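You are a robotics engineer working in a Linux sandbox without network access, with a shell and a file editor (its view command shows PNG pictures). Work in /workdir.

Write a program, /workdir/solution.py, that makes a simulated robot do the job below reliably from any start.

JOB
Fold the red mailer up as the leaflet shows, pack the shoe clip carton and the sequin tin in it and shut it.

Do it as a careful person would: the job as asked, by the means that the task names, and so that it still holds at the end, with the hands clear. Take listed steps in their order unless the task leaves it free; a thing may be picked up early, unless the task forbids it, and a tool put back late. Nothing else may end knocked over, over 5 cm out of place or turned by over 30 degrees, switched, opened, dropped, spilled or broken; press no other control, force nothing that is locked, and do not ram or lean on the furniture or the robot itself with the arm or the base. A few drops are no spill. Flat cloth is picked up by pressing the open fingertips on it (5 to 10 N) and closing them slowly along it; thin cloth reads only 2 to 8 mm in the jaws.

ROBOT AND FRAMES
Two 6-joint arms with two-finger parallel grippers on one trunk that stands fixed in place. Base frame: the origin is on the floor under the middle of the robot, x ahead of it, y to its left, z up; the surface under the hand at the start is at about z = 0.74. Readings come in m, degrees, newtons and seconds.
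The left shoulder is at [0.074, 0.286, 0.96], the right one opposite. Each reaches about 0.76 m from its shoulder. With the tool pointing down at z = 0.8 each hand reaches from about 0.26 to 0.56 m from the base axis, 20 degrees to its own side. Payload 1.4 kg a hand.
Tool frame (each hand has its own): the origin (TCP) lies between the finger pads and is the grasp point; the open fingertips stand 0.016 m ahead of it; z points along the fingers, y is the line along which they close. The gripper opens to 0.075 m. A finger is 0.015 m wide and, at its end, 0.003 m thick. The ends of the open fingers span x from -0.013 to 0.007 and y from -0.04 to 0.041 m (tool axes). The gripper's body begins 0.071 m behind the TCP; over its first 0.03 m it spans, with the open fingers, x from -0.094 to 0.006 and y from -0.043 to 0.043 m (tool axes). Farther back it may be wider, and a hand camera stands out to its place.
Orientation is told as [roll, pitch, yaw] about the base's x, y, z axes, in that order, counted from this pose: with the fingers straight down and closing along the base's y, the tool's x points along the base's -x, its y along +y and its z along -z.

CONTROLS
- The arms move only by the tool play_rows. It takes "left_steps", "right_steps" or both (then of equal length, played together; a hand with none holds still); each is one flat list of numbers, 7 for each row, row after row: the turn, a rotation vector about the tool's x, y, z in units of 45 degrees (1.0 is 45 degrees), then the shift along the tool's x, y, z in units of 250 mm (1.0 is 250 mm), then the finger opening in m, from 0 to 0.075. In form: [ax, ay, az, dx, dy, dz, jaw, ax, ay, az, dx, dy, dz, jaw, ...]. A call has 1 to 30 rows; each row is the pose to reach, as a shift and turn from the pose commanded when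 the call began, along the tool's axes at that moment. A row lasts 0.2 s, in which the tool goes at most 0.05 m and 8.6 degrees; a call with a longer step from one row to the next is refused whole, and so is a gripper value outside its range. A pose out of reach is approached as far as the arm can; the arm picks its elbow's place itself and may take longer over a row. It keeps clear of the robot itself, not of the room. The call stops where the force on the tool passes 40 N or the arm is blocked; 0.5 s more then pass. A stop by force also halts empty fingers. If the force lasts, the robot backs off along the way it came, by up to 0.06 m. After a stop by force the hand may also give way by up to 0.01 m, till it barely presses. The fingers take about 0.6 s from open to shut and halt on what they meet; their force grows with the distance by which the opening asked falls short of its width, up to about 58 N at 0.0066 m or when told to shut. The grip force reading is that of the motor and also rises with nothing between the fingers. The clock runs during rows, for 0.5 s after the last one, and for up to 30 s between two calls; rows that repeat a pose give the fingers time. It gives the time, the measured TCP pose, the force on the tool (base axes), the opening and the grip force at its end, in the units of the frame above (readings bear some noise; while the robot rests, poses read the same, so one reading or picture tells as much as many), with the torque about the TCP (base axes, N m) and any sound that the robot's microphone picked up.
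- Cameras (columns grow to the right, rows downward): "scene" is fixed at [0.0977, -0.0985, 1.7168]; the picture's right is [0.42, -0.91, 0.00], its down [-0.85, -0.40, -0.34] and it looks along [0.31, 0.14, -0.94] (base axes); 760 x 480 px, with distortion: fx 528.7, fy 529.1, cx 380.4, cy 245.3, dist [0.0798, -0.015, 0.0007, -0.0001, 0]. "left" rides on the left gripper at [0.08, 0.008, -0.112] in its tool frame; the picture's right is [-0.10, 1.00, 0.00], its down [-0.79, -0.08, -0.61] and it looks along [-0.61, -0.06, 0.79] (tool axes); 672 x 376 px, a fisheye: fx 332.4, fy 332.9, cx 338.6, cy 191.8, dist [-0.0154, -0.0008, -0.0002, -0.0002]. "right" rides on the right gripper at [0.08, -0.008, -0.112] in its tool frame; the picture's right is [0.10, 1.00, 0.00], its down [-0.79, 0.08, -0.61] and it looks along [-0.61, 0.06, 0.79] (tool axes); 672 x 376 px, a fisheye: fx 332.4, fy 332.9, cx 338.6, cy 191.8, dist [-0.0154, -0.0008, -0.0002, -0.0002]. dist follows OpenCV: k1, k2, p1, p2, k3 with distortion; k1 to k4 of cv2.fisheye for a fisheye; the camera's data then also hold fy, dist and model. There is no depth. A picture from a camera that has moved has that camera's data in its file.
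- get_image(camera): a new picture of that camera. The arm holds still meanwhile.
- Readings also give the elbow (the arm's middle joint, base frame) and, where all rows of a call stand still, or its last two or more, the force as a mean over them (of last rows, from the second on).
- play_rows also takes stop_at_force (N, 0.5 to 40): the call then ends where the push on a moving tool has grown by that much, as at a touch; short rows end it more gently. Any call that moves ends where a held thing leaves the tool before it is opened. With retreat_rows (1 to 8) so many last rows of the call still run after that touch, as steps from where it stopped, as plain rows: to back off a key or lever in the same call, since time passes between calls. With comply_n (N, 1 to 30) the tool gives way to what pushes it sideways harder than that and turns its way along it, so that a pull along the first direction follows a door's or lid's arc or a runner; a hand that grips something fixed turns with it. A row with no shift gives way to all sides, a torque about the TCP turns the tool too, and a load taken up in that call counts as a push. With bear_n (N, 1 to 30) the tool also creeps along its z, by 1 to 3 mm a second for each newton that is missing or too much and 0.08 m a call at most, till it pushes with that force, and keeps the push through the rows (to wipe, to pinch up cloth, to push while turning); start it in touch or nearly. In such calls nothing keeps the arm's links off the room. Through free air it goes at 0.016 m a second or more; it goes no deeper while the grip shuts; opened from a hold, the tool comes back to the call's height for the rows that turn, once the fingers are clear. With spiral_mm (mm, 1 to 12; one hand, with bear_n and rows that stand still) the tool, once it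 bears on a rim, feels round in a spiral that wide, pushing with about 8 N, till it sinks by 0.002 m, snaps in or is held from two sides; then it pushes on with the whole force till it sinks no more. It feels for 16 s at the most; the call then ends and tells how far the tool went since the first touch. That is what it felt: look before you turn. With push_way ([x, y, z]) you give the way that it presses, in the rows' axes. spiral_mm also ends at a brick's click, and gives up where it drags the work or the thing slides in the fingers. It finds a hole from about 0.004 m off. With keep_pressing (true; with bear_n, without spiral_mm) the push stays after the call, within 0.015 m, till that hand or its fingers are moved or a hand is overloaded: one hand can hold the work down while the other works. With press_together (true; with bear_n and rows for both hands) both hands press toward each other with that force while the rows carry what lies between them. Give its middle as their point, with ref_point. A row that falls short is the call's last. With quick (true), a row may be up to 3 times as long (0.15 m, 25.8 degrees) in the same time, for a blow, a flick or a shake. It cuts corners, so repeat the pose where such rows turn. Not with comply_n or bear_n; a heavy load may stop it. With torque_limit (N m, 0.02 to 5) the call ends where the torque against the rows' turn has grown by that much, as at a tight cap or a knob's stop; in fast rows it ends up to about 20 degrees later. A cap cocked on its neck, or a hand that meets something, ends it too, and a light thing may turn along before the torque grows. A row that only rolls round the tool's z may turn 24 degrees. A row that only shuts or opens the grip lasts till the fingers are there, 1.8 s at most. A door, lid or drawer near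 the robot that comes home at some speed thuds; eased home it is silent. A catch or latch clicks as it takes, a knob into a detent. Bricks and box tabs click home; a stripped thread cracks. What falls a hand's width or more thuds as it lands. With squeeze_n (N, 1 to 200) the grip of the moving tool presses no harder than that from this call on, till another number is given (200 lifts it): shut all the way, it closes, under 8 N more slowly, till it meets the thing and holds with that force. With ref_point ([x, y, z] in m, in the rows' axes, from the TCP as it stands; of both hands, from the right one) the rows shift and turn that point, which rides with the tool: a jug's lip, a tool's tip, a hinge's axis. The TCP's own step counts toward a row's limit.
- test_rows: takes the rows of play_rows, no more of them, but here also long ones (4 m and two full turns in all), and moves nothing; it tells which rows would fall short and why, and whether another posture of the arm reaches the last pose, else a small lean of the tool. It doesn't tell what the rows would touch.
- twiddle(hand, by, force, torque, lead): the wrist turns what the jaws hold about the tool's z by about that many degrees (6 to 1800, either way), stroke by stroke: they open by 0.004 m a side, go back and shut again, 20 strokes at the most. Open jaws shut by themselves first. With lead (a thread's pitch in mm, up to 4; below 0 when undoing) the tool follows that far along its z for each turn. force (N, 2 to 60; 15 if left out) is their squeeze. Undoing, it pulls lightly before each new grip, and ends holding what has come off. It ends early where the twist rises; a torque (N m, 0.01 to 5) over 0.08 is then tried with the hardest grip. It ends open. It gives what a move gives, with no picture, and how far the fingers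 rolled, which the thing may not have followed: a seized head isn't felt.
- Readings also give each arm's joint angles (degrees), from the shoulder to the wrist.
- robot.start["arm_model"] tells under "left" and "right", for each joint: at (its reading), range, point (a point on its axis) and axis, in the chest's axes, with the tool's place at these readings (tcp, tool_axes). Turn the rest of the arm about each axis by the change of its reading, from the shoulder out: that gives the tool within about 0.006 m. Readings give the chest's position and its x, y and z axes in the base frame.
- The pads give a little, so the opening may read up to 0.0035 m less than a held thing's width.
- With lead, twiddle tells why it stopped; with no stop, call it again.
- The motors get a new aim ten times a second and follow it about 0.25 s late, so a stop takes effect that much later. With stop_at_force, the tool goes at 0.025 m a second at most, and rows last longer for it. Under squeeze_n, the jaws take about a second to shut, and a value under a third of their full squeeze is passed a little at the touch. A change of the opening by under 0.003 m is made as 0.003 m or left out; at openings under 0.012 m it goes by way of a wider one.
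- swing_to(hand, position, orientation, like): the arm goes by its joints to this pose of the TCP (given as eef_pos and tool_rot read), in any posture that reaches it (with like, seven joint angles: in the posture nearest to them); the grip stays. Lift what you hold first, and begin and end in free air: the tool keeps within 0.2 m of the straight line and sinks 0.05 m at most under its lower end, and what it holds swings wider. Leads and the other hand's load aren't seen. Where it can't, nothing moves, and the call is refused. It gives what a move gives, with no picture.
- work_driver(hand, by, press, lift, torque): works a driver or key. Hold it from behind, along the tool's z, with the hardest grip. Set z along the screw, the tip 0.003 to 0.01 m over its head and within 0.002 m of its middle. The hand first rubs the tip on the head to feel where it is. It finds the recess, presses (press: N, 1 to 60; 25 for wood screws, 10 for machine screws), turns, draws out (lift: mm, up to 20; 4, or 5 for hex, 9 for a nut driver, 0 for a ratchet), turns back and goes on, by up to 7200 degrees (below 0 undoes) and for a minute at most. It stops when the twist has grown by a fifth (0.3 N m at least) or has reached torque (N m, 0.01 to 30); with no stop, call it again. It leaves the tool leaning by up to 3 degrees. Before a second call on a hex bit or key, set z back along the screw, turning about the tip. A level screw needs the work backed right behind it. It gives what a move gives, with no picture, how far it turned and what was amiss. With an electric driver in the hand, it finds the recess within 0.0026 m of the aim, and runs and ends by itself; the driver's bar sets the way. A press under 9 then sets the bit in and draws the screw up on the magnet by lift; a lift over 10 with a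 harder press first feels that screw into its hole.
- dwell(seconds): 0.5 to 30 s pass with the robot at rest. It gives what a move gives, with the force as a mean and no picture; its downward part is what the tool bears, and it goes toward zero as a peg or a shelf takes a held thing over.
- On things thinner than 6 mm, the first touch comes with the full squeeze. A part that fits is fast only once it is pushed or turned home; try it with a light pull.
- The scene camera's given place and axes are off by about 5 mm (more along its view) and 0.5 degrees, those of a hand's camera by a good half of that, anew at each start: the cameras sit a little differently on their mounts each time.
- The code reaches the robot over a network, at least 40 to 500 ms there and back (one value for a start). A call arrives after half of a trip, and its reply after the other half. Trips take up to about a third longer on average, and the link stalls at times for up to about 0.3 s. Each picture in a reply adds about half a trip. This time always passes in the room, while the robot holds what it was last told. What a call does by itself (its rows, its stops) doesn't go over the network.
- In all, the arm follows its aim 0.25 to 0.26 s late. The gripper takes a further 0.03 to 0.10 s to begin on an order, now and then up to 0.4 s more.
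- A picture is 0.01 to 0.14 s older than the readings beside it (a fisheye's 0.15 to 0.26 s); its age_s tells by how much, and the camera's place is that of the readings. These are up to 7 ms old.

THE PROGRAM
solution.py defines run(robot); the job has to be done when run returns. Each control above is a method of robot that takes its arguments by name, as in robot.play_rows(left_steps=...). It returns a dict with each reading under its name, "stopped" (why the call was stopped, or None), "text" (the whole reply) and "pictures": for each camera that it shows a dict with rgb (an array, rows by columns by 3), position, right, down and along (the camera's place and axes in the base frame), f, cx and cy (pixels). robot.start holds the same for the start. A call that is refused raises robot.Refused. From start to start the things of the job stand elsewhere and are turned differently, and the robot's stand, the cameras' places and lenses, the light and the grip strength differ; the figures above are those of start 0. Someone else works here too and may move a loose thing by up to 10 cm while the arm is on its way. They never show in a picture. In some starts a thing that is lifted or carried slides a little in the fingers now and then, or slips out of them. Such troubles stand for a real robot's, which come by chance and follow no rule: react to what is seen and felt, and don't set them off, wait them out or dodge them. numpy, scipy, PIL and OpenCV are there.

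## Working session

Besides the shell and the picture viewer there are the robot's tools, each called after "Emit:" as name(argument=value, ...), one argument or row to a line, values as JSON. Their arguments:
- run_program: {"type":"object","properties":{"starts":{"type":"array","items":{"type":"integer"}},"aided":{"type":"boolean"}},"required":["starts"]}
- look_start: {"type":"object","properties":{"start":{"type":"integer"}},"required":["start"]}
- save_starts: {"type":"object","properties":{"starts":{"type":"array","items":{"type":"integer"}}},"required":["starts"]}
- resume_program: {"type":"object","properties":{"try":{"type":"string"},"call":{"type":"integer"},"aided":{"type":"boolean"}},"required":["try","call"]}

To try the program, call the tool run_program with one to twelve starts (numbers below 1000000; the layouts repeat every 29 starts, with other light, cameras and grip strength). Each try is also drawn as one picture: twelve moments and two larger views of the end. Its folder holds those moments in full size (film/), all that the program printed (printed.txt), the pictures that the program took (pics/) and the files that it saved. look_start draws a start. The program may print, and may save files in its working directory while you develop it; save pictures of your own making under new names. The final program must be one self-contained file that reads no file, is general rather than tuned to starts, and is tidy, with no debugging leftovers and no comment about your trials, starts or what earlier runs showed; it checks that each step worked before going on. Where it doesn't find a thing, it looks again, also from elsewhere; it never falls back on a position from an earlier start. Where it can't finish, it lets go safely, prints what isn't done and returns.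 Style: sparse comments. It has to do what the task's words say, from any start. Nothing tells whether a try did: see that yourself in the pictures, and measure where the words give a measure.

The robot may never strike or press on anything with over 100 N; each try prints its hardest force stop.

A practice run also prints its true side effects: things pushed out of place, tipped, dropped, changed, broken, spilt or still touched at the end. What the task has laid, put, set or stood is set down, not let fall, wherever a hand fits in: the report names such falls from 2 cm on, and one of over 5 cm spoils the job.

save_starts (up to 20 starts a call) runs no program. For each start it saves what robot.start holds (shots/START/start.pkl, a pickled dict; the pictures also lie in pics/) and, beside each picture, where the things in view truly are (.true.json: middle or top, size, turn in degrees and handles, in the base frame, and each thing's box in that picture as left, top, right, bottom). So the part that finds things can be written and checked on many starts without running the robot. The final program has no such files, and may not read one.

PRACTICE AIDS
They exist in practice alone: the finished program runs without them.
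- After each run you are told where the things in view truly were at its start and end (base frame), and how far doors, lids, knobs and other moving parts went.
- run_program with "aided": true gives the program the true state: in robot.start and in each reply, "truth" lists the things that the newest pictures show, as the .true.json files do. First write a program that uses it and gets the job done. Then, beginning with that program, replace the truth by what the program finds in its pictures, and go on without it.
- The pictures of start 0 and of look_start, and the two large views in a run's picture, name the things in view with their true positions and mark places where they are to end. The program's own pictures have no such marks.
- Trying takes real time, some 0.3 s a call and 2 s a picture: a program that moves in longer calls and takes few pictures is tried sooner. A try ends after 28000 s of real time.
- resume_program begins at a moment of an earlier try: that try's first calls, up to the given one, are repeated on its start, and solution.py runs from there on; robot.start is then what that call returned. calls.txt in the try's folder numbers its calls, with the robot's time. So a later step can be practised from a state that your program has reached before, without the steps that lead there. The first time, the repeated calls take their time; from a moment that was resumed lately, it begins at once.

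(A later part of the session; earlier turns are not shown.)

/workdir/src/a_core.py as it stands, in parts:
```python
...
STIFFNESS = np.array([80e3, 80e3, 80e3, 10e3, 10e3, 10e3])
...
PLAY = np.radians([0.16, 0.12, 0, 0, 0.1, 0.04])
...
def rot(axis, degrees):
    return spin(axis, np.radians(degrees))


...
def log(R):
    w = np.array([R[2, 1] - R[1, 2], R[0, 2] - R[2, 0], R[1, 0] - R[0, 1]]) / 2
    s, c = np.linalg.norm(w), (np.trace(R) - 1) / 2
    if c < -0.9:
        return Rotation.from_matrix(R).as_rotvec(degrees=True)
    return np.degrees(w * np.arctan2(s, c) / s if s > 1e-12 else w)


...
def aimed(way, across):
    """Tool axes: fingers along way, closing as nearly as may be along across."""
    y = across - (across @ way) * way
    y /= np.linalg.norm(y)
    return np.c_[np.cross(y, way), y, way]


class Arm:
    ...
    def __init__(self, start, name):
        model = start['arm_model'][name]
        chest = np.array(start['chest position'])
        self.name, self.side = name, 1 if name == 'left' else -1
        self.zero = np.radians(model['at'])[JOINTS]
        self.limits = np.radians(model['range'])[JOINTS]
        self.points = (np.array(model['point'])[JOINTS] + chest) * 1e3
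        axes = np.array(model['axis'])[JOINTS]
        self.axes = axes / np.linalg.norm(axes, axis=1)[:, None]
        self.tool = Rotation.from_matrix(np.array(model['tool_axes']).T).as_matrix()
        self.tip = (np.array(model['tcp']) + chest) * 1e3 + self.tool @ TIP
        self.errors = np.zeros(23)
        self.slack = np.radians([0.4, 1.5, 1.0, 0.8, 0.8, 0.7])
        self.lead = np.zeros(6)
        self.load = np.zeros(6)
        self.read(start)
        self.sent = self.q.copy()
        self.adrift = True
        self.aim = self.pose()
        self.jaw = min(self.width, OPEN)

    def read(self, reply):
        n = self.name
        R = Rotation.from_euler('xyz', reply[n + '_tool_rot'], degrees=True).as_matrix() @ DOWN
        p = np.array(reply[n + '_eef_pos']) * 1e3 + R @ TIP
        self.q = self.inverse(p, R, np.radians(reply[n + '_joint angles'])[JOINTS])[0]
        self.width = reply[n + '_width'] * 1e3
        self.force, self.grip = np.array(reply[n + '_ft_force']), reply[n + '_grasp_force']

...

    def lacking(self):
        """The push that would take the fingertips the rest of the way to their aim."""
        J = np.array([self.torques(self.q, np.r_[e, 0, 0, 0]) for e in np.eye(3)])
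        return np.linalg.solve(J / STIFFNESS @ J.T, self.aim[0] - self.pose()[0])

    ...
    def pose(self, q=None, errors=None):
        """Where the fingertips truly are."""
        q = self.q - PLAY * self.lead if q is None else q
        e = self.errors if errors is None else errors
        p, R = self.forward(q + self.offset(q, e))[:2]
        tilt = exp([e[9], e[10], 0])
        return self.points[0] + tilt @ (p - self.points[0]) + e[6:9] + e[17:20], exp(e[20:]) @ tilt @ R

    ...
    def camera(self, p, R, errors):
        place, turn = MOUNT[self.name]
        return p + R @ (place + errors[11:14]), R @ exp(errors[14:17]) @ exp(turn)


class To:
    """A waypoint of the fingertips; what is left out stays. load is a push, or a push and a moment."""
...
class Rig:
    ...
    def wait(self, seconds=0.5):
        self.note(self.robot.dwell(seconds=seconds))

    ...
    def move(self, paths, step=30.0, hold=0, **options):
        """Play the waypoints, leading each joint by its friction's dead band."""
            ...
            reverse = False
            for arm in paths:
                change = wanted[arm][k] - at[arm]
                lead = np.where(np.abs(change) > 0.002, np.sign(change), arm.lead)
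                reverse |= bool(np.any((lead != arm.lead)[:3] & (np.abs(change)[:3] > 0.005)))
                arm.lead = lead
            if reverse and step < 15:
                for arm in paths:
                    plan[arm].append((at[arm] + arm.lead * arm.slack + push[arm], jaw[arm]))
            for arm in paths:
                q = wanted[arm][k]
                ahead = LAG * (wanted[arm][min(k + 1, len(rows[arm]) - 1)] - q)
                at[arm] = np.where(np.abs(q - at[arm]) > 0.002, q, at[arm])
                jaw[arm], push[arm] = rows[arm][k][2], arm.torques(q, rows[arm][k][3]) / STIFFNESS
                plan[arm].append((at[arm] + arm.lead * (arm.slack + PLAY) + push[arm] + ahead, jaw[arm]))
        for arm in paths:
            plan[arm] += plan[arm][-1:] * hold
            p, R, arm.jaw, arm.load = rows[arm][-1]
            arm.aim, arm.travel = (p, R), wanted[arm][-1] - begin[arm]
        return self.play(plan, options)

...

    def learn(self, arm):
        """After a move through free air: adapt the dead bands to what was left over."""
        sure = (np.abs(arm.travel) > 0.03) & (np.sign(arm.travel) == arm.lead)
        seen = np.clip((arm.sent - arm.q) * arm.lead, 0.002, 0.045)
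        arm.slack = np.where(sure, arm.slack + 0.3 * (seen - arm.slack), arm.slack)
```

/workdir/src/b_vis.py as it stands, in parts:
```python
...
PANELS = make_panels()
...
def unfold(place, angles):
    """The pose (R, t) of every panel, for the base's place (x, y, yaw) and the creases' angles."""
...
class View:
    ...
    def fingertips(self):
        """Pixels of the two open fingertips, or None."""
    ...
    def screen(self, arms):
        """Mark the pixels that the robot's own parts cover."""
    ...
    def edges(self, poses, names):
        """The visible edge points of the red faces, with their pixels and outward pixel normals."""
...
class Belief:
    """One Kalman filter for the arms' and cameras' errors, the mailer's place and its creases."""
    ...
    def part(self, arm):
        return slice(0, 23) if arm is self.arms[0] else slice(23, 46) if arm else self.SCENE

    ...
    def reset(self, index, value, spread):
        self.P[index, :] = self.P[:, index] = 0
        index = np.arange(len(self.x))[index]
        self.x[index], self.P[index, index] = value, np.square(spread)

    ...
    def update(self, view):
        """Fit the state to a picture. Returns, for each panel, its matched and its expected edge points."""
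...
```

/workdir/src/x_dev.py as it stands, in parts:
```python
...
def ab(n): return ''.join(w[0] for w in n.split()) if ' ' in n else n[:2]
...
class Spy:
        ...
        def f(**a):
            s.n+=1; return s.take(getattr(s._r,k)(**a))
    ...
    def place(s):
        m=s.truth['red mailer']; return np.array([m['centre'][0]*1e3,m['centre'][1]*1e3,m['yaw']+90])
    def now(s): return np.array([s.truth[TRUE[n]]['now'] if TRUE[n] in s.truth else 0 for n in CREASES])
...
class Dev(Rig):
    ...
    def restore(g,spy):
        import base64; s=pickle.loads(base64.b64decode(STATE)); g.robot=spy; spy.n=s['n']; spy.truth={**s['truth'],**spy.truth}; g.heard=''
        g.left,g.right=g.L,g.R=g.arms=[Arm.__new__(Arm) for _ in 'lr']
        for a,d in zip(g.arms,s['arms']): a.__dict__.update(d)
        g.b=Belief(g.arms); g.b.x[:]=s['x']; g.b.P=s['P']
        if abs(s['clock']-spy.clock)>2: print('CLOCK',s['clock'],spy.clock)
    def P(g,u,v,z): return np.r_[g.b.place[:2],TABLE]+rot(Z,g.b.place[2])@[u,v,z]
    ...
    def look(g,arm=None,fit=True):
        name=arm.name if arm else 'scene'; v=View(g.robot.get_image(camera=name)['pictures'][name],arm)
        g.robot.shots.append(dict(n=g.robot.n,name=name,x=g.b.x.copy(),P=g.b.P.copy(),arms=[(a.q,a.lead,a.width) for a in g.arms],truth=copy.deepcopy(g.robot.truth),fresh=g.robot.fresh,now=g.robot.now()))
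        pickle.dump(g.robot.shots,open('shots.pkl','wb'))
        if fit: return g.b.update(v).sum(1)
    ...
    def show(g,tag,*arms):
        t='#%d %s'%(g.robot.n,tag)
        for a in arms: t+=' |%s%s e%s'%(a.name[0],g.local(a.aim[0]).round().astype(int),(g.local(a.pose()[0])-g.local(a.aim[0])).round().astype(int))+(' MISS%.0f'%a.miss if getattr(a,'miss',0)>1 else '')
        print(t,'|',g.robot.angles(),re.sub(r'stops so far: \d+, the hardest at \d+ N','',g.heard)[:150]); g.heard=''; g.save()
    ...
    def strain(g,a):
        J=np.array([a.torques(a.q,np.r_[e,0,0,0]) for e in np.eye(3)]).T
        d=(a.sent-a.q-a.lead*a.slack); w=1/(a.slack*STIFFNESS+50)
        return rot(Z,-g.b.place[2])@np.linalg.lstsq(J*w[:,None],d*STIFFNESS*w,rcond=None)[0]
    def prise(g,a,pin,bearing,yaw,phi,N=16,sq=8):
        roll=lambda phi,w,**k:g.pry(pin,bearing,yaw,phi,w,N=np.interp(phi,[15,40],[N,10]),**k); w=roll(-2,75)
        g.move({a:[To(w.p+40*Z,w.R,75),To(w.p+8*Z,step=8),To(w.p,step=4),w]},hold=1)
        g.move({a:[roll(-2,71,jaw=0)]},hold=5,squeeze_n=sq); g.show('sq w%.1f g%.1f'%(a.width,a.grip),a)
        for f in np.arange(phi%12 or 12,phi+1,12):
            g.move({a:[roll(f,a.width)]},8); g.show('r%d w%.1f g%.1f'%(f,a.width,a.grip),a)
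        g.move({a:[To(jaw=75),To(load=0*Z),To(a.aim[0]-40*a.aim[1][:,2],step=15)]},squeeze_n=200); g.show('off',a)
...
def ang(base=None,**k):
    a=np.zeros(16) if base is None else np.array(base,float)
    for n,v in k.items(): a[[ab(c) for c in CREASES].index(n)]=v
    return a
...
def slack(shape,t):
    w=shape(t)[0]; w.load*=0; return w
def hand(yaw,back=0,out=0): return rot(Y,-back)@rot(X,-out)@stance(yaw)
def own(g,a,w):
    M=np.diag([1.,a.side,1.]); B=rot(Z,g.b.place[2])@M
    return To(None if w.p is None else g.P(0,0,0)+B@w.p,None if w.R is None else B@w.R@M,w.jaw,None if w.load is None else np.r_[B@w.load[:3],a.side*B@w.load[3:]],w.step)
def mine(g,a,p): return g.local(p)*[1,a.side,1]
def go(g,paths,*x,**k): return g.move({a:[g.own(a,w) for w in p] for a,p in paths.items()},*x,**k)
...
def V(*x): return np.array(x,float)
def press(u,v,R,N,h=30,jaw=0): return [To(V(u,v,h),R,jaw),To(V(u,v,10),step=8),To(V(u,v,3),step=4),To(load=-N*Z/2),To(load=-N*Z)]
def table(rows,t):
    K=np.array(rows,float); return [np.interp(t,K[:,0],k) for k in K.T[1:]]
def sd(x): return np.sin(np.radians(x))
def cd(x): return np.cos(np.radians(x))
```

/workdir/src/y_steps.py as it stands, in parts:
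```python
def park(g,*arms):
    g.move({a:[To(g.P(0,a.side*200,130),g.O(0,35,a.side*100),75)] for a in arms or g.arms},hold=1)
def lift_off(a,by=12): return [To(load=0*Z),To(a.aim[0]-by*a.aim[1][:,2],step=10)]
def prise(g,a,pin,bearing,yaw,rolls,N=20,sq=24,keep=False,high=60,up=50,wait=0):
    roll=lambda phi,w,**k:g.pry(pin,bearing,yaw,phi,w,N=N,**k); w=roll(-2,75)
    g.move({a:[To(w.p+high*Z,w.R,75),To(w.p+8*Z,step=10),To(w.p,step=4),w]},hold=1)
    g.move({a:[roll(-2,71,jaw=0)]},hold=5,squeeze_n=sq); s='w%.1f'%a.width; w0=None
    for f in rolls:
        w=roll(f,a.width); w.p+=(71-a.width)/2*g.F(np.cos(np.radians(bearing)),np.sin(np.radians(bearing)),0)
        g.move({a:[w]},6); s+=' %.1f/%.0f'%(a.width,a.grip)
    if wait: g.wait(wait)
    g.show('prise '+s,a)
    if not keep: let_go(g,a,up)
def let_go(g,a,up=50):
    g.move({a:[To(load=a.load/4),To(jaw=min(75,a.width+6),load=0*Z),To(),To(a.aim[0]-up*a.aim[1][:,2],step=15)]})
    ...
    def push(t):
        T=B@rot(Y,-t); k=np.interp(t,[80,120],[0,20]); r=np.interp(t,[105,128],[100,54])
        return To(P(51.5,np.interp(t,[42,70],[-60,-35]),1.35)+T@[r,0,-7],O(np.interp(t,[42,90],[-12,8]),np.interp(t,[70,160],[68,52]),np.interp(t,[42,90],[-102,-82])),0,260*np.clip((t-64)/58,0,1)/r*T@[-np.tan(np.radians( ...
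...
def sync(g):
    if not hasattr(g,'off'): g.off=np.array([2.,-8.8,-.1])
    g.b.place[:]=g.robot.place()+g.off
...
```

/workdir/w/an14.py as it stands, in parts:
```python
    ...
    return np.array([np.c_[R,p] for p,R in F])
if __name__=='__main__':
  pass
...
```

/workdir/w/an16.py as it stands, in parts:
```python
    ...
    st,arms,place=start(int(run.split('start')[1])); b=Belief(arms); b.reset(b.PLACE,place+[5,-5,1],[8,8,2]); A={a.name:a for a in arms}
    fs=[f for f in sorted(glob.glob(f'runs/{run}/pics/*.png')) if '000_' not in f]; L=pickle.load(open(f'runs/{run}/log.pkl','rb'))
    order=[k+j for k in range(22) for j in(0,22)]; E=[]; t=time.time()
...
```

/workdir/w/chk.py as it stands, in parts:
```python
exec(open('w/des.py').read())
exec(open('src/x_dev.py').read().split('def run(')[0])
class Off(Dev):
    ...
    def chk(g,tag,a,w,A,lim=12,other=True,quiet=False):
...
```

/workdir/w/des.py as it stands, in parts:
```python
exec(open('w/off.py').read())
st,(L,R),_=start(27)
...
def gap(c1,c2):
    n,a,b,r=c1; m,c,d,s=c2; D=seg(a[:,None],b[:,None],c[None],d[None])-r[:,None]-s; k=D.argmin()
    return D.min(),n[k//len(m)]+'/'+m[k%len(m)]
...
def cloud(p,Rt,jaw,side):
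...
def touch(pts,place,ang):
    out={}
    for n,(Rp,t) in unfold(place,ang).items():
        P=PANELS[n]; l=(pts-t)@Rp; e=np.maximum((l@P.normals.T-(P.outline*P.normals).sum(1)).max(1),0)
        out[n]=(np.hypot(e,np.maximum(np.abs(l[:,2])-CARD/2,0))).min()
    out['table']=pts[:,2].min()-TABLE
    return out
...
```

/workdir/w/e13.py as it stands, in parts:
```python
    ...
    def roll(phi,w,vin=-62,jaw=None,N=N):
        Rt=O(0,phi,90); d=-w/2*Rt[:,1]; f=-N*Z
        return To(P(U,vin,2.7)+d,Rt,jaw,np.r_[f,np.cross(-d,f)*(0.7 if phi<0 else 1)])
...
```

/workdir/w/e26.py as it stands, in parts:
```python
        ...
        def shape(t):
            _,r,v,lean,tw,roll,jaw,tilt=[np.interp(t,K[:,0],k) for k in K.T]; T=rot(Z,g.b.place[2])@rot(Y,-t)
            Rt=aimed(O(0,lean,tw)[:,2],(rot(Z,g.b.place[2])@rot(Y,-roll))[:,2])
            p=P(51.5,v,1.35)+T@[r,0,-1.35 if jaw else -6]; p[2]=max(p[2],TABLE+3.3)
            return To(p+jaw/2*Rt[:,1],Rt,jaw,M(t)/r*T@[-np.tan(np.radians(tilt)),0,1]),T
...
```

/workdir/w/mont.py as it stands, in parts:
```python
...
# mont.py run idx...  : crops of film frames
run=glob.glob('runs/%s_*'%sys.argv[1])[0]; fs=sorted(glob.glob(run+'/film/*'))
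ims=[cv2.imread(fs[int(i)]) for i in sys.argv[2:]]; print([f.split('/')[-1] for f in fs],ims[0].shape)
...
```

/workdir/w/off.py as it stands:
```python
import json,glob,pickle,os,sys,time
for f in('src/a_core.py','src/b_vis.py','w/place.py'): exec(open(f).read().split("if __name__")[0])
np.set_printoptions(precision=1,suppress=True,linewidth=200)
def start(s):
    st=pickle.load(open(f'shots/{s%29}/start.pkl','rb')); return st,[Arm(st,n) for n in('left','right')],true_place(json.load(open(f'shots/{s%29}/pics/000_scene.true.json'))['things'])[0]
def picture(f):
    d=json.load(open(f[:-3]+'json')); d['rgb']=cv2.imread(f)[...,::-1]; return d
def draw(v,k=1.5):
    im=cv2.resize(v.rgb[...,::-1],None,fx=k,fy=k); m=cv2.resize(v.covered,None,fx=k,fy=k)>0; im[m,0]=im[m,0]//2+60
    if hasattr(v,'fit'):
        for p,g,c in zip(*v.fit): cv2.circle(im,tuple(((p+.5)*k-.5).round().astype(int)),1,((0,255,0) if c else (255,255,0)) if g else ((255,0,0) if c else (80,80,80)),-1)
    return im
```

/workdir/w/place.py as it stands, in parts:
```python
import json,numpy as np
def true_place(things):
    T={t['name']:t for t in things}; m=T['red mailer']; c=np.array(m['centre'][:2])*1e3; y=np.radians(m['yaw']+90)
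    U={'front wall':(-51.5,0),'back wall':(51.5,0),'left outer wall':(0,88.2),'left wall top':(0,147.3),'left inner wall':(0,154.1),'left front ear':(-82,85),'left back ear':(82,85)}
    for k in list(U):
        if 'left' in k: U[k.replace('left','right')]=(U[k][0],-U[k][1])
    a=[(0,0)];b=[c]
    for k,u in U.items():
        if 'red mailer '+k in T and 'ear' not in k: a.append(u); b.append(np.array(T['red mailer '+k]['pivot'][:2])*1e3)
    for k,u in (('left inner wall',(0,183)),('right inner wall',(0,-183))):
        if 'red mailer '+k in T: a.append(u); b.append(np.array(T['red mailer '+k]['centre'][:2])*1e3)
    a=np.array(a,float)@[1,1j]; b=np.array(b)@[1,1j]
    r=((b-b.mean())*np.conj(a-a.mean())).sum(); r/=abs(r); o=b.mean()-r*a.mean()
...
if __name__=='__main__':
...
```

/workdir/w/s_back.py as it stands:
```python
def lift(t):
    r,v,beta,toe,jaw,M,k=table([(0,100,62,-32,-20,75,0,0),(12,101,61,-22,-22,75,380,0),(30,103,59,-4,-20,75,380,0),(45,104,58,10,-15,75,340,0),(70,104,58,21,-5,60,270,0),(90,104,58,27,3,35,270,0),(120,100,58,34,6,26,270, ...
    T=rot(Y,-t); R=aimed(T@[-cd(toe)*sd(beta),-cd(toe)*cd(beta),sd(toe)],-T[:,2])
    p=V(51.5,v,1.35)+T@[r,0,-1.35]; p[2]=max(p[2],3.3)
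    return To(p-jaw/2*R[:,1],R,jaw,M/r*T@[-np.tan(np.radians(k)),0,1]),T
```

```bash
cd /workdir; cat > w/d11.py <<'EOF'
exec(open('w/chk.py').read()); exec(open('w/s_back.py').read())
g=Off((392,10,14)); C={}
for t in(0,30,70,80,90,100):
    w=g.own(L,lift(t)[0]); r=g.chk('t%d'%t,L,w,ang(fr=86,ba=t),other=False,quiet=True); C[t]=g.c[L]
out={80:[],90:[],100:[]}
for u in(-8,0,8):
   for v in(45,60,72):
    for yaw in(-110,-90,-70):
     for back in(-4,2,8):
      for o in(15,28,40):
        w=g.own(R,To(V(u,v,3),hand(yaw,back,o),0,-18*Z)); c=cloud(w.p,w.R,0,-1); c=c[(w.p-c)@w.R[:,2]>15]
        r=g.chk('',R,w,ang(),quiet=True,other=False)
        for m in out:
          cl,k=min((x,k) for k,x in touch(c,g.b.place,ang(fr=86,ba=m)).items() if k not in('base','table','right outer'))
          gp=min(gap(g.c[R],C[t])[0] for t in(0,30,70,m))
          if r['mar']>10 and r['defl']<17: out[m].append((round(min(cl,gp-12)),u,v,yaw,back,o,round(cl),ab(k),round(gp),round(r['defl'])))
for m in out:
  print(m)
  for u in(-8,0,8): print(*[max([o for o in out[m] if o[1:3]==(u,v)]) for v in(45,60,72)])
EOF
python w/d11.py
```

```text
80
(12, -8, 45, -90, -4, 28, 12, 'fr', 25, 5) (14, -8, 60, -90, -4, 28, 14, 'rfe', 40, 5) (19, -8, 72, -90, -4, 15, 19, 'fr', 31, 5)
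(14, 0, 45, -110, -4, 40, 14, 'ba', 45, 8) (15, 0, 60, -110, -4, 40, 15, 'rbe', 59, 9) (16, 0, 72, -90, 2, 15, 16, 'fr', 30, 5)
(12, 8, 45, -90, 2, 28, 13, 'rw', 24, 5) (15, 8, 60, -110, 2, 28, 15, 'rw', 36, 5) (15, 8, 72, -90, 2, 28, 15, 'rw', 51, 5)
90
(10, -8, 45, -110, -4, 28, 10, 'rw', 24, 5) (10, -8, 60, -110, -4, 28, 10, 'rw', 38, 5) (13, -8, 72, -90, 2, 15, 13, 'fr', 30, 5)
(10, 0, 45, -110, 2, 28, 10, 'fr', 27, 5) (10, 0, 60, -90, 2, 28, 10, 'rw', 39, 5) (10, 0, 72, -90, 8, 15, 10, 'rfe', 29, 5)
(9, 8, 45, -90, 8, 40, 9, 'rw', 48, 7) (9, 8, 60, -90, 8, 40, 9, 'rw', 63, 8) (11, 8, 72, -110, 8, 15, 11, 'rw', 30, 6)
100
(3, -8, 45, -90, 8, 28, 3, 'fr', 27, 6) (7, -8, 60, -90, 8, 15, 8, 'fr', 19, 5) (10, -8, 72, -90, 8, 15, 10, 'li', 31, 5)
(2, 0, 45, -90, 8, 28, 2, 'li', 25, 6) (4, 0, 60, -110, 8, 28, 4, 'rfe', 43, 8) (4, 0, 72, -110, 8, 40, 4, 'rfe', 79, 8)
(1, 8, 45, -90, 8, 40, 1, 'rw', 48, 7) (2, 8, 60, -90, 8, 15, 2, 'rw', 18, 5) (2, 8, 72, -90, 8, 40, 2, 'rw', 75, 8)
```

```bash
cd /workdir; cat > w/s_back.py <<'EOF'
def slant(T,beta,toe): return T@[-cd(toe)*sd(beta),-cd(toe)*cd(beta),sd(toe)]
def lift(t):
    r,v,beta,toe,M,k=table([(0,100,62,-32,-20,0,0),(12,101,61,-22,-22,380,0),(30,103,59,-6,-23,380,0),(45,104,58,7,-19,340,0),(70,104,58,20,-6,270,0),(90,104,58,24,4,270,0),(120,100,58,22,14,270,8)],t)
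    T=rot(Y,-t); R=aimed(slant(T,beta,toe),-rot(Y,-min(t,70+(t-70)*.7))[:,2])
    p=V(51.5,v,1.35)+T@[r,0,-1.35]; p[2]=max(p[2],3.3)
    return To(p-37.5*R[:,1],R,75,M/r*T@[-np.tan(np.radians(k)),0,1]),T
def shove(t):
    r,v,beta,toe,M,k=table([(55,85,58,26,3,0,0),(66,85,55,24,4,0,0),(90,80,50,25,10,110,5),(120,56,45,25,26,265,18),(140,52,45,18,38,400,18),(150,52,45,14,42,480,15)],t)
    T=rot(Y,-t); z=slant(T,beta,toe); R=aimed(z,np.cross(z,T[:,2]))
    return To(V(51.5,v,1.35)+T@[r,0,-1.35]-6*R[:,0],R,0,M/r*T@[-np.tan(np.radians(k)),0,1]),T
EOF
cat > w/d11.py <<'EOF'
exec(open('w/chk.py').read()); exec(open('w/s_back.py').read())
g=Off((392,10,14)); C={}
g.chk('hold',R,g.own(R,To(V(6,62,3),hand(-95,0,28),0,-20*Z)),ang(fr=86,ba=80),20)
for t in(0,30,45,70,80): g.chk('t%d'%t,L,g.own(L,lift(t)[0]),ang(fr=86,ba=t))
g.chk('hold',R,g.own(R,To(V(0,190,3),hand(-90,0,30),75,-18*Z)),ang(fr=86,ba=143),30)
for t in(90,105,120): g.chk('t%d'%t,L,g.own(L,lift(t)[0]),ang(fr=86,ba=t))
for t in(55,66,90,105,120,130,142,150): g.chk('s%d'%t,L,g.own(L,shove(t)[0]),ang(fr=86,ba=t),20)
EOF
python w/d11.py
```

```text
hold       r J6:41 body 167 F28 defl 6  {'ba': 19, 'lid': 17, 'rfe': 19, 'rbe': 16, 'rw': 13}
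t0         l J4:27 body 139 F14 defl 0  {'lid': 6, 'lbe': 8, 'lw': 2, 'table': 5}
t30        l J5:37 body 148 F17 defl 3 gap 56 fing/rackA {'lid': 8, 'lw': 0}
t45        l J5:31 body 144 F17 defl 3 gap 30 fing/rackA {'lid': 4, 'lw': 0}
t70        l J5:27 body 121 F16 defl 3 gap 39 slope/rackC {'lid': 0, 'tu': 3, 'lw': 0}
t80        l J5:27 body 106 F16 defl 2 gap 45 slope/rackC {'lid': 1, 'tu': 3, 'lw': 0}
hold       r J6:24 body 214 F27 defl 5  {'ri': 20, 'rw': 29, 'table': 23}
t90        l J5:29 body 91 F16 defl 2  {'lid': 5, 'tu': 7, 'lw': 1}
t105       l J3:31 body 54 F16 defl 3  {'lid': 7, 'lw': 3}
t120       l J3:23 body 22 F16 defl 3  {'lid': 8, 'lw': 5}
s55        l J5:17 body 229 F24 defl 0  {'lid': 2, 'lw': 1, 'table': 4}
s66        l J5:19 body 201 F19 defl 0  {'lid': 2, 'lw': 2}
s90        l J5:24 body 158 F17 defl 1  {'lid': 5, 'lw': 5}
s105       l J5:28 body 147 F18 defl 2  {'ba': 15, 'lid': 8, 'lbe': 16, 'lw': 9}
s120       l J5:34 body 142 F18 defl 4  {'ba': 12, 'lid': 12, 'lbe': 17, 'lw': 14}
s130       l J5:36 body 144 F18 defl 4  {'ba': 14, 'lid': 14, 'lw': 16}
s142       l J5:40 body 149 F17 defl 4  {'ba': 17, 'lid': 17, 'lw': 19}
s150       l J5:44 body 150 F18 defl 5  {'ba': 18, 'lid': 18}
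```

```bash
cd /workdir; sed -i 's/(55,85,58,26,3,0,0),(66,85,55,24,4,0,0),(90,80,50,25,10,110,5)/(52,100,58,27,0,0,0),(66,100,55,25,2,0,0),(90,85,50,25,10,110,5)/' w/s_back.py; cat >> w/s_back.py <<'EOF'
def lslack(shape,*ts): return [slack(shape,t) for t in ts]
def back_wall(g,a,b):
    w=slack(lift,0); out=w.p-62*np.r_[w.R[:2,2],0]
    g.go({a:[To(out+40*Z,w.R,75),To(out+3*Z,step=8)]},hold=1)
    prise(g,b,(36.5,95*b.side),0,-90*b.side,[6],sq=17,keep=True)
    g.go({a:[To(w.p+2*Z)]},14,hold=1); g.show('under w%.1f'%b.width,a)
    let_go(g,b,60); H=hand(-95,0,28)
    g.go({b:[To(V(6,75,70),H,0)]+press(6,62,H,20)},hold=1); g.show('held',b)
    g.along(a,lift,[0,15,35,60,80],limit=1.5)
    g.go({a:lslack(lift,70,55,42)},16); H=hand(-90,0,30); g.show('rest',a)
    g.move({b:lift_off(b,20)}); sync(g)
    g.go({b:[To(V(4,110,75)),To(V(0,190,50),H,75)]+press(0,190,H,18,jaw=75)},hold=1); g.show('held',b)
    def again(t):
        w,T=lift(t); w.load*=np.clip((t-40)/40,0,1); return w,T
    g.along(a,again,[42,62,80,100,120],limit=1.5)
    g.go({a:lslack(lift,108,92,76,62)},16); g.show('rest',a); sync(g)
    g.move({a:[To(a.aim[0]-90*a.aim[1][:,2])]})
    w=slack(shove,g.robot.now()[1]-7)
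    g.go({a:[To(g.mine(a,a.aim[0])+20*Y,jaw=0),To(w.p-90*w.R[:,2],w.R)]},hold=1)
    g.go({a:[w]},16); g.show('in',a)
    g.along(a,shove,[55,85,108,128,140,146],limit=2); g.wait(3); g.show('w')
    g.go({a:lslack(shove,135,120,105,90,72)},16)
    g.move({a:[To(a.aim[0]-100*a.aim[1][:,2])],b:lift_off(b,30)}); park(g); g.look(None,0); g.show('back done')
EOF
(cat w/s_back.py; cat <<'EOF'
def run(robot):
    g=Dev(robot); L,R=g.arms; sync(g)
    back_wall(g,L,R)
EOF
) > w/e34.py; ./mk w/e34.py 048 55
```

```text
(no output)
```

Emit:
resume_program(
  try="runs/048_start9",
  call=55,
  aided=true,
)

```text
start 9: the program ran to its end; ended at 201 s after 32 calls; force stops 2, the hardest at 40 N; side effects: none; picture: runs/049_start9/film.png
truly, at the start (base frame, m): red mailer middle [0.381, 0.036, 0.741], turned -85.0 degrees; shoe clip carton middle [0.395, -0.337, 0.748], turned -159.0 degrees; red mailer inside top [0.385, 0.037, 0.743], turned -85.0 degrees; sequin tin middle [0.462, 0.338, 0.748], turned -87.0 degrees; red mailer right front ear middle [0.311, -0.078, 0.741], turned to -0.0 degrees (shut 90.0, open 0.0); red mailer right outer wall middle [0.391, -0.081, 0.741], turned to -0.0 degrees (shut 90.0, open 0.0); red mailer right wall top middle [0.394, -0.114, 0.741], turned to -0.0 degrees (shut 90.0, open 0.0); red mailer front wall middle [0.301, 0.029, 0.741], turned to 0.0 degrees (shut 90.0, open 0.0); red mailer right inner wall middle [0.397, -0.146, 0.741], turned to -0.0 degrees (shut 90.0, open 0.0); red mailer right back ear middle [0.47, -0.064, 0.741], turned to 0.0 degrees (shut 90.0, open 0.0); red mailer left front ear middle [0.293, 0.137, 0.741], turned to -0.0 degrees (shut 90.0, open 0.0); red mailer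 left outer wall middle [0.371, 0.154, 0.741], turned to -0.0 degrees (shut 90.0, open 0.0); red mailer left wall top middle [0.368, 0.187, 0.741], turned to -0.0 degrees (shut 90.0, open 0.0); red mailer left inner wall middle [0.365, 0.219, 0.741], turned to -0.0 degrees (shut 90.0, open 0.0); red mailer back wall middle [0.462, 0.043, 0.741], turned to -0.0 degrees (shut 90.0, open 0.0); red mailer left back ear middle [0.451, 0.15, 0.741], turned to 0.0 degrees (shut 90.0, open 0.0)
truly, at the end (base frame, m): red mailer middle [0.394, 0.012, 0.741], turned -77.0 degrees; shoe clip carton middle [0.395, -0.337, 0.748], turned -159.0 degrees; red mailer inside top [0.398, 0.013, 0.743], turned -77.0 degrees; sequin tin middle [0.462, 0.338, 0.748], turned -87.0 degrees; red mailer left inner wall middle [0.353, 0.19, 0.742], turned to -0.1 degrees (shut 90.0, open 0.0); red mailer right inner wall middle [0.436, -0.166, 0.742], turned to 0.1 degrees (shut 90.0, open 0.0); red mailer left wall top middle [0.36, 0.159, 0.742], turned to 0.1 degrees (shut 90.0, open 0.0); red mailer right wall top middle [0.429, -0.135, 0.742], turned to -0.1 degrees (shut 90.0, open 0.0); red mailer left front ear middle [0.313, 0.103, 0.769], turned to -11.3 degrees (shut 90.0, open 0.0); red mailer right front ear middle [0.362, -0.106, 0.769], turned to -11.3 degrees (shut 90.0, open 0.0); red mailer left outer wall middle [0.368, 0.127, 0.742], turned to 0.0 degrees (shut 90.0, open 0.0); red mailer right outer wall middle [0.421, -0.103, 0.742], turned to 0.0 degrees (shut 90.0, open 0.0); red mailer left back ear middle [0.447, 0.135, 0.742], turned to 0.0 degrees (shut 90.0, open 0.0); red mailer right back ear middle [0.496, -0.075, 0.742], turned to 0.0 degrees (shut 90.0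, open 0.0); red mailer left lid wing middle [0.528, 0.144, 0.742], turned to 0.0 degrees (shut 90.0, open 0.0); red mailer front wall middle [0.342, 0.0, 0.771], turned to 85.4 degrees (shut 90.0, open 0.0)
truly, parts that move: red mailer right front ear turns from 90 (shut) to 0 (open) degrees: -0 at the start, -26.7 to -0 on the way, -11.3 at the end; red mailer right outer wall turns from 90 (shut) to 0 (open) degrees: -0 at the start, -0 to 0.1 on the way, 0 at the end; red mailer right wall top turns from 90 (shut) to 0 (open) degrees: -0 at the start, -0.1 to 0.2 on the way, -0.1 at the end; red mailer front wall turns from 90 (shut) to 0 (open) degrees: 0 at the start, 0 to 146.1 on the way, 85.4 at the end; red mailer right inner wall turns from 90 (shut) to 0 (open) degrees: -0 at the start, -0 to 0.1 on the way, 0.1 at the end; red mailer right back ear turns from 90 (shut) to 0 (open) degrees: 0 at the start, 0 to 0.1 on the way, 0 at the end; red mailer left front ear turns from 90 (shut) to 0 (open) degrees: -0 at the start, -26.7 to -0 on the way, -11.3 at the end; red mailer left outer wall turns from 90 (shut) to 0 (open) degrees: -0 at the start, -0 to 0.7 on the way, 0 at the end
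#59 prise w35.3 0.9/1 |r[ 72 -95   5] e[-7  1 -1] | fr~86 lfe~-11 rfe=-11 box(394 11 14) 
#60 under w0.9 |l[158  51  41] e[0 0 1] | fr=85 lfe~-11 rfe=-11 box(394 11 14) 
#62 held |r[  6 -62   3] e[-2 -3  2] | fr=85 lfe~-11 rfe=-11 box(394 12 13) 
#63 15 x[-0.4  1.  -1.5] F[-0.1  0.4  0.9] |l[145  47  61] e[ 1 -6 16] | fr=85 lfe~-11 rfe=-11 box(394 12 13) 
#64 35 x[-0.   0.3 -1.5] F[-0.4 -0.3 -0.5] |l[117  45  88] e[-6 -1  3] | fr=85 lfe~-11 rfe=-11 box(394 12 13) 
#65 60 x[ 0.3  1.  -1.5] F[-0.7  0.4  0.1] |l[ 72  51 108] e[-4 -2  0] | fr=85 lfe=-11 rfe=-11 box(394 12 13) 
#66 80 x[ 0.2  0.3 -1.5] F[0.1 0.3 0.2] |l[ 34  57 111] e[-6  1 -2] | fr=85 lfe=-11 rfe=-11 box(394 12 13) 
#67 rest |l[105  46  95] e[-3  3 -3] | fr=85 lfe~-11 rfe=-11 box(394 12 13) 
#69 held |r[   0 -190    3] e[-3 -3  3] | fr=85 lfe=-11 rfe=-11 box(394 12 13) 
#70 62 x[-0.1 -0.1 -0.8] F[-0.5 -0.9 -0.1] |l[ 68  52 108] e[-5 -1  2] | fr=85 lfe=-11 rfe=-11 box(394 12 13) 
#71 80 x[ 0.3  0.3 -1.5] F[-0.2 -0.1  0.2] |l[ 34  57 111] e[-10  -1  -3] | fr=85 lfe=-11 rfe=-11 box(394 12 13) 
#72 100 x[ 0.1 -0.5 -1.5] F[-0.4 -1.1 -0.2] |l[ -2  60 103] e[-10   3  -5] | fr=85 lfe=-11 rfe=-11 box(394 12 13) 
#73 120 x[-0.2 -0.9 -1.5] F[ 0.8  0.3 -0.9] |l[-34  63  81] e[-12   3  -7] | fr=85 lfe=-11 rfe=-11 box(394 12 13) 
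#74 rest |l[ 68  52 108] e[-2  1 -4] | fr=85 lfe=-11 rfe=-11 box(394 12 13) 
#77 in |l[193 127  60] e[-1 -1 -1] MISS30 | fr~85 lfe~-11 rfe=-11 box(395 12 13)  stopped in row 20 (left hand): the force on the tool passed its limit at 40 N (the readings are from after the stop); the commanded pose is now the m
#78 85 x[ 2.   0.7 -0.5] F[ 4.5  1.3 -0.1] |l[66 50 88] e[ -6   1 -13] | fr=85 lfe=-11 rfe=-11 box(395 12 13) 
#79 108 x[ 2.  2. -2.] F[ 5.6  3.3 -1.2] |l[38 45 67] e[-13   3 -14] | fr=85 lfe=-11 rfe=-11 box(395 12 13) 
#80 128 x[ 2.  2. -2.] F[ 6.5  3.8 -3.3] |l[24 42 47] e[-18  16 -30] | fr=85 lfe=-11 rfe=-11 box(395 12 13) 
#81 140 x[ 2.  2. -2.] F[ 5.7  3.8 -4. ] |l[16 41 39] e[-21  23 -33] | fr=85 lfe=-11 rfe=-11 box(394 12 13) 
#82 146 x[ 2.  2. -2.] F[ 4.7  3.3 -3. ] |l[13 41 35] e[-18  23 -29] | fr=85 lfe=-11 rfe=-11 box(394 12 13) 
#83 w | fr=85 lfe=-11 rfe=-11 box(394 12 13) 
#87 back done | fr=85 lfe=-11 rfe=-11 box(394 12 13)
```

```bash
cd /workdir; python - <<'EOF'
s=open('src/a_core.py').read()
s=s.replace("self.slack = np.radians([0.4, 1.5, 1.0, 0.8, 0.8, 0.7])","self.slack = np.radians([[0.4, 1.4, 0.9, 0.9, 0.8, 0.7]] * 2)")
s=s.replace("""    def lacking(self):""","""    def band(self):
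        \"\"\"How far each joint's command has to run ahead of it.\"\"\"
        return self.lead * np.where(self.lead > 0, *self.slack)

    def lacking(self):""")
s=s.replace("at[arm] + arm.lead * arm.slack + push[arm]","at[arm] + arm.band() + push[arm]")
s=s.replace("at[arm] + arm.lead * (arm.slack + PLAY) + push[arm] + ahead","at[arm] + arm.band() + arm.lead * PLAY + push[arm] + ahead")
i=s.index("    def learn(")
s=s[:i]+'''    def learn(self, arm, gain=0.3, least=0.03):
        """After a move through free air: adapt the dead bands to what was left over."""
        sure = (np.abs(arm.travel) > least) & (np.sign(arm.travel) == arm.lead)
        seen = np.clip((arm.sent - arm.q) * arm.lead, 0.002, 0.045)
        arm.slack = arm.slack + gain * (seen - arm.slack) * (sure & (arm.lead == [[1], [-1]]))

    def settle(self, *arms, within=1.2):
        for _ in range(3):
            arms = [arm for arm in arms if np.linalg.norm(arm.pose()[0] - arm.aim[0]) > within]
            for arm in arms:
                self.learn(arm, 0.7, 0.002)
            if arms:
                self.move({arm: [To()] for arm in arms}, 4)
'''
open('src/a_core.py','w').write(s)
s=open('src/x_dev.py').read()
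s=s.replace("a.__dict__.update(d)\n","a.__dict__.update(d); a.slack=a.slack*np.ones((2,1))\n")
s=s.replace("d=(a.sent-a.q-a.lead*a.slack); w=1/(a.slack*STIFFNESS+50)","d=(a.sent-a.q-a.band()); w=1/(a.slack[0]*STIFFNESS+50)")
s+='''def sight(g,*arms,moved=3):
    b=g.b; b.reset(b.ANGLES,g.robot.now(),2); b.P[b.PLACE,b.PLACE]+=np.diag([moved,moved,moved/3])**2
    r=[g.look(a) for a in arms]; g.off=b.place-g.robot.place(); print('sight',*r,'off',g.off,'ang',np.abs(b.angles-g.robot.now()).max().round(1))
Dev.sight=sight
'''
open('src/x_dev.py','w').write(s)
s=open('src/y_steps.py').read()
s=s.replace("""    g.move({a:[To(w.p+high*Z,w.R,75),To(w.p+8*Z,step=10),To(w.p,step=4),w]},hold=1)
""","""    g.move({a:[To(w.p+high*Z,w.R,75),To(w.p+30*Z,step=10)]},hold=1); g.sight(a); w=roll(-2,75)
    g.move({a:[To(w.p+7*Z,w.R)]},6); g.settle(a); g.show('over',a)
    g.move({a:[To(w.p,step=4),w]},hold=1); g.show('down %s'%log(a.pose()[1]@a.aim[1].T),a)
""").replace("    if wait: g.wait(wait)\n    g.show('prise '+s,a)","    if wait: g.wait(wait)\n    g.show('prise '+s,a); assert a.width>35")
open('src/y_steps.py','w').write(s)
EOF
sed -i 's/prise(g,b,(36.5,95\*b.side)/prise(g,b,(37.5,97*b.side)/' w/s_back.py
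(cat w/s_back.py; cat <<'EOF'
def run(robot):
    g=Dev(robot); L,R=g.arms; sync(g)
    back_wall(g,L,R)
EOF
) > w/e34.py; ./mk w/e34.py 048 55
```

```text
(no output)
```

Emit:
resume_program(
  try="runs/048_start9",
  call=55,
  aided=true,
)

```text
start 9: the program crashed; ended at 136 s after 10 calls; force stops 0; side effects: mailer right side is still touched; picture: runs/050_start9/film.png
truly, at the start (base frame, m): red mailer middle [0.381, 0.036, 0.741], turned -85.0 degrees; shoe clip carton middle [0.395, -0.337, 0.748], turned -159.0 degrees; red mailer inside top [0.385, 0.037, 0.743], turned -85.0 degrees; sequin tin middle [0.462, 0.338, 0.748], turned -87.0 degrees; red mailer right front ear middle [0.311, -0.078, 0.741], turned to -0.0 degrees (shut 90.0, open 0.0); red mailer right outer wall middle [0.391, -0.081, 0.741], turned to -0.0 degrees (shut 90.0, open 0.0); red mailer right wall top middle [0.394, -0.114, 0.741], turned to -0.0 degrees (shut 90.0, open 0.0); red mailer front wall middle [0.301, 0.029, 0.741], turned to 0.0 degrees (shut 90.0, open 0.0); red mailer right inner wall middle [0.397, -0.146, 0.741], turned to -0.0 degrees (shut 90.0, open 0.0); red mailer right back ear middle [0.47, -0.064, 0.741], turned to 0.0 degrees (shut 90.0, open 0.0); red mailer left front ear middle [0.293, 0.137, 0.741], turned to -0.0 degrees (shut 90.0, open 0.0); red mailer left outer wall middle [0.371, 0.154, 0.741], turned to -0.0 degrees (shut 90.0, open 0.0); red mailer left wall top middle [0.368, 0.187, 0.741], turned to -0.0 degrees (shut 90.0, open 0.0); red mailer left inner wall middle [0.365, 0.219, 0.741], turned to -0.0 degrees (shut 90.0, open 0.0); red mailer back wall middle [0.462, 0.043, 0.741], turned to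 -0.0 degrees (shut 90.0, open 0.0); red mailer left back ear middle [0.451, 0.15, 0.741], turned to 0.0 degrees (shut 90.0, open 0.0)
truly, at the end (base frame, m): red mailer middle [0.4, 0.011, 0.742], turned -75.0 degrees; shoe clip carton middle [0.395, -0.337, 0.748], turned -159.0 degrees; red mailer inside top [0.403, 0.012, 0.743], turned -75.0 degrees; sequin tin middle [0.462, 0.338, 0.748], turned -87.0 degrees; red mailer right back ear middle [0.505, -0.072, 0.742], turned to 0.2 degrees (shut 90.0, open 0.0); red mailer right outer wall middle [0.431, -0.103, 0.741], turned to 0.1 degrees (shut 90.0, open 0.0); red mailer left back ear middle [0.448, 0.136, 0.742], turned to 0.1 degrees (shut 90.0, open 0.0); red mailer right wall top middle [0.439, -0.135, 0.742], turned to 0.8 degrees (shut 90.0, open 0.0); red mailer left lid wing middle [0.528, 0.148, 0.742], turned to 0.0 degrees (shut 90.0, open 0.0); red mailer right inner wall middle [0.448, -0.165, 0.742], turned to 0.0 degrees (shut 90.0, open 0.0); red mailer right front ear middle [0.372, -0.108, 0.769], turned to -11.3 degrees (shut 90.0, open 0.0); red mailer back wall middle [0.478, 0.032, 0.742], turned to 0.0 degrees (shut 90.0, open 0.0); red mailer right lid wing middle [0.581, -0.042, 0.742], turned to 0.1 degrees (shut 90.0, open 0.0); red mailer left outer wall middle [0.368, 0.125, 0.742], turned to -0.0 degrees (shut 90.0, open 0.0); red mailer lid middle [0.554, 0.053, 0.742], turned to 0.1 degrees (shut 90.0, open 0.0); red mailer left wall top middle [0.36, 0.156, 0.742], turned to 0.1 degrees (shut 90.0, open 0.0)
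truly, parts that move: red mailer right front ear turns from 90 (shut) to 0 (open) degrees: -0 at the start, -11.4 to -0 on the way, -11.3 at the end; red mailer right outer wall turns from 90 (shut) to 0 (open) degrees: -0 at the start, -0 to 0.1 on the way, 0.1 at the end; red mailer right wall top turns from 90 (shut) to 0 (open) degrees: -0 at the start, -0 to 0.8 on the way, 0.8 at the end; red mailer front wall turns from 90 (shut) to 0 (open) degrees: 0 at the start, 0 to 85.6 on the way, 85.6 at the end; red mailer right inner wall turns from 90 (shut) to 0 (open) degrees: -0 at the start, -0 to -0 on the way, 0 at the end; red mailer right back ear turns from 90 (shut) to 0 (open) degrees: 0 at the start, -0.2 to 0.2 on the way, 0.2 at the end; red mailer left front ear turns from 90 (shut) to 0 (open) degrees: -0 at the start, -11.4 to -0 on the way, -11.4 at the end; red mailer left outer wall turns from 90 (shut) to 0 (open) degrees: -0 at the start, -0 to 0.1 on the way, -0 at the end
sight [ 86 207] off [  0.1 -14.9  -1.9] ang 5.2
#62 over |r[ 75 -97   8] e[-6 -4 -2] | fr~86 lfe~-11 rfe=-11 box(396 9 15) 
#63 down [-1.6  1.   0. ] |r[ 75 -97   1] e[-8 -1  2] | fr~86 lfe~-11 rfe=-11 box(397 9 15) 
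#65 prise w42.2 7.1/0 |r[ 73 -97   5] e[-7  0 -4] | fr~86 lfe~-11 rfe=-11 box(398 11 15) 
Traceback (most recent call last):
  File "solution.py", line 840, in run
    back_wall(g,L,R)
    ~~~~~~~~~^^^^^^^
  File "solution.py", line 819, in back_wall
    prise(g,b,(37.5,97*b.side),0,-90*b.side,[6],sq=17,keep=True)
    ~~~~~^^^^^^^^^^^^^^^^^^^^^^^^^^^^^^^^^^^^^^^^^^^^^^^^^^^^^^^
  File "solution.py", line 745, in prise
    g.show('prise '+s,a); assert a.width>35
                                 ^^^^^^^^^^
AssertionError
```

```bash
cd /workdir; ls runs/050_start9/pics runs/050_start9/film; tail -11 runs/050_start9/calls.txt; python - <<'EOF'
import cv2,glob,numpy as np
a=cv2.imread(sorted(glob.glob('runs/050_start9/pics/*right.png'))[-1]); b=cv2.imread(sorted(glob.glob('runs/050_start9/film/*'))[-1])
h=480; f=lambda i:cv2.resize(i,(i.shape[1]*h//i.shape[0],h))
cv2.imwrite('w/m0.png',np.hstack([f(a),f(b)]))
EOF
```

```text
runs/050_start9/film:
00_113s.png
01_113s.png
02_114s.png
03_114s.png
04_122s.png
05_122s.png
06_129s.png
07_129s.png
08_136s.png
09_136s.png
10_136s.png
11_136s.png

runs/050_start9/pics:
078_scene.json
078_scene.png
082_right.json
082_right.png
55 113.8 s get_image
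56 117.7 s play_rows
57 122.4 s play_rows
58 122.8 s get_image
59 125.3 s play_rows
60 126.6 s play_rows
61 127.9 s play_rows
62 129.1 s play_rows
63 131.0 s play_rows
64 133.6 s play_rows
65 136.0 s play_rows
```

View /workdir/w/m0.png

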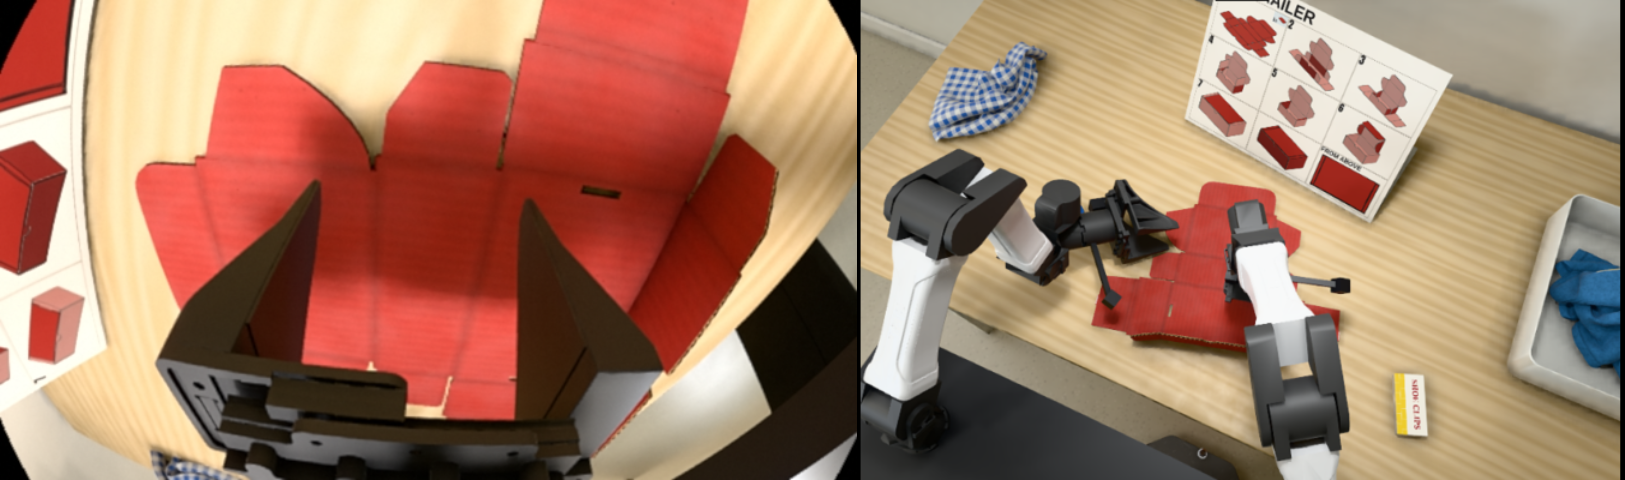

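```bash
cd /workdir; cat > w/refit.py <<'EOF'
exec(open('w/off.py').read())
def load(run,i,st=9):
    d=glob.glob('runs/%s_*'%run)[0]; S=pickle.load(open(d+'/shots.pkl','rb')); s=S[i]
    _,arms,_=start(int(d.split('start')[1])); b=Belief(arms); b.x[:]=s['x']; b.P=s['P'].copy()
    for a,(q,l,w) in zip(arms,s['arms']): a.q,a.lead,a.width=q,l,w
    fs=sorted(glob.glob(d+'/pics/*.png')); fs=fs[len(fs)-len(S):]
    v=View(picture(fs[i]),dict(left=arms[0],right=arms[1]).get(s['name'])); return b,v,s,arms
if __name__=='__main__':
    ims=[]
    for i in sys.argv[2:]:
        b,v,s,arms=load(sys.argv[1],int(i)); x0=b.x.copy(); p0=v.arm.pose()[0] if v.arm else 0
        v.c,v.C=v.camera(b.x[b.part(v.arm)]); v.screen(arms); uv=v.edges(unfold(b.place,b.angles),PANELS)[1]
        r=b.update(v); im=draw(v,1.3)
        for p in uv: cv2.circle(im,tuple((p*1.3).round().astype(int)),1,(255,255,255),-1)
        print(r.sum(1),'dplace',b.place-x0[b.PLACE],'dang',b.angles-s['now'],'dtip',v.arm.pose()[0]-p0 if v.arm else '', (b.x-x0)[b.part(v.arm)],v.fingertips()); ims.append(im)
    h=max(i.shape[1] for i in ims); cv2.imwrite('w/m0.png',np.vstack([cv2.copyMakeBorder(i,0,0,0,h-i.shape[1],0) for i in ims]))
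EOF
python w/refit.py 050 0
```

```text
[ 86 207] dplace [-1.9 -6.1 -1.8] dang [ 5.2  4.8  2.9 -0.   0.   0.   0.   0.   0.   0.  -0.4  0.2  0.7 -1.  -0.7 -0.1] dtip [ 0.3  0.7 -0.9] [ 0.  -0.2  0.2 -0.1 -0.  -0.1  0.7  0.2  0.6 -0.   0.2  0.2  0.1 -0.   0.  -0.   0.  -0.3  0.3 -0.8 -0.1  0.2 -0. ] [[247.4 140.8]
 [414.6 155. ]]
```

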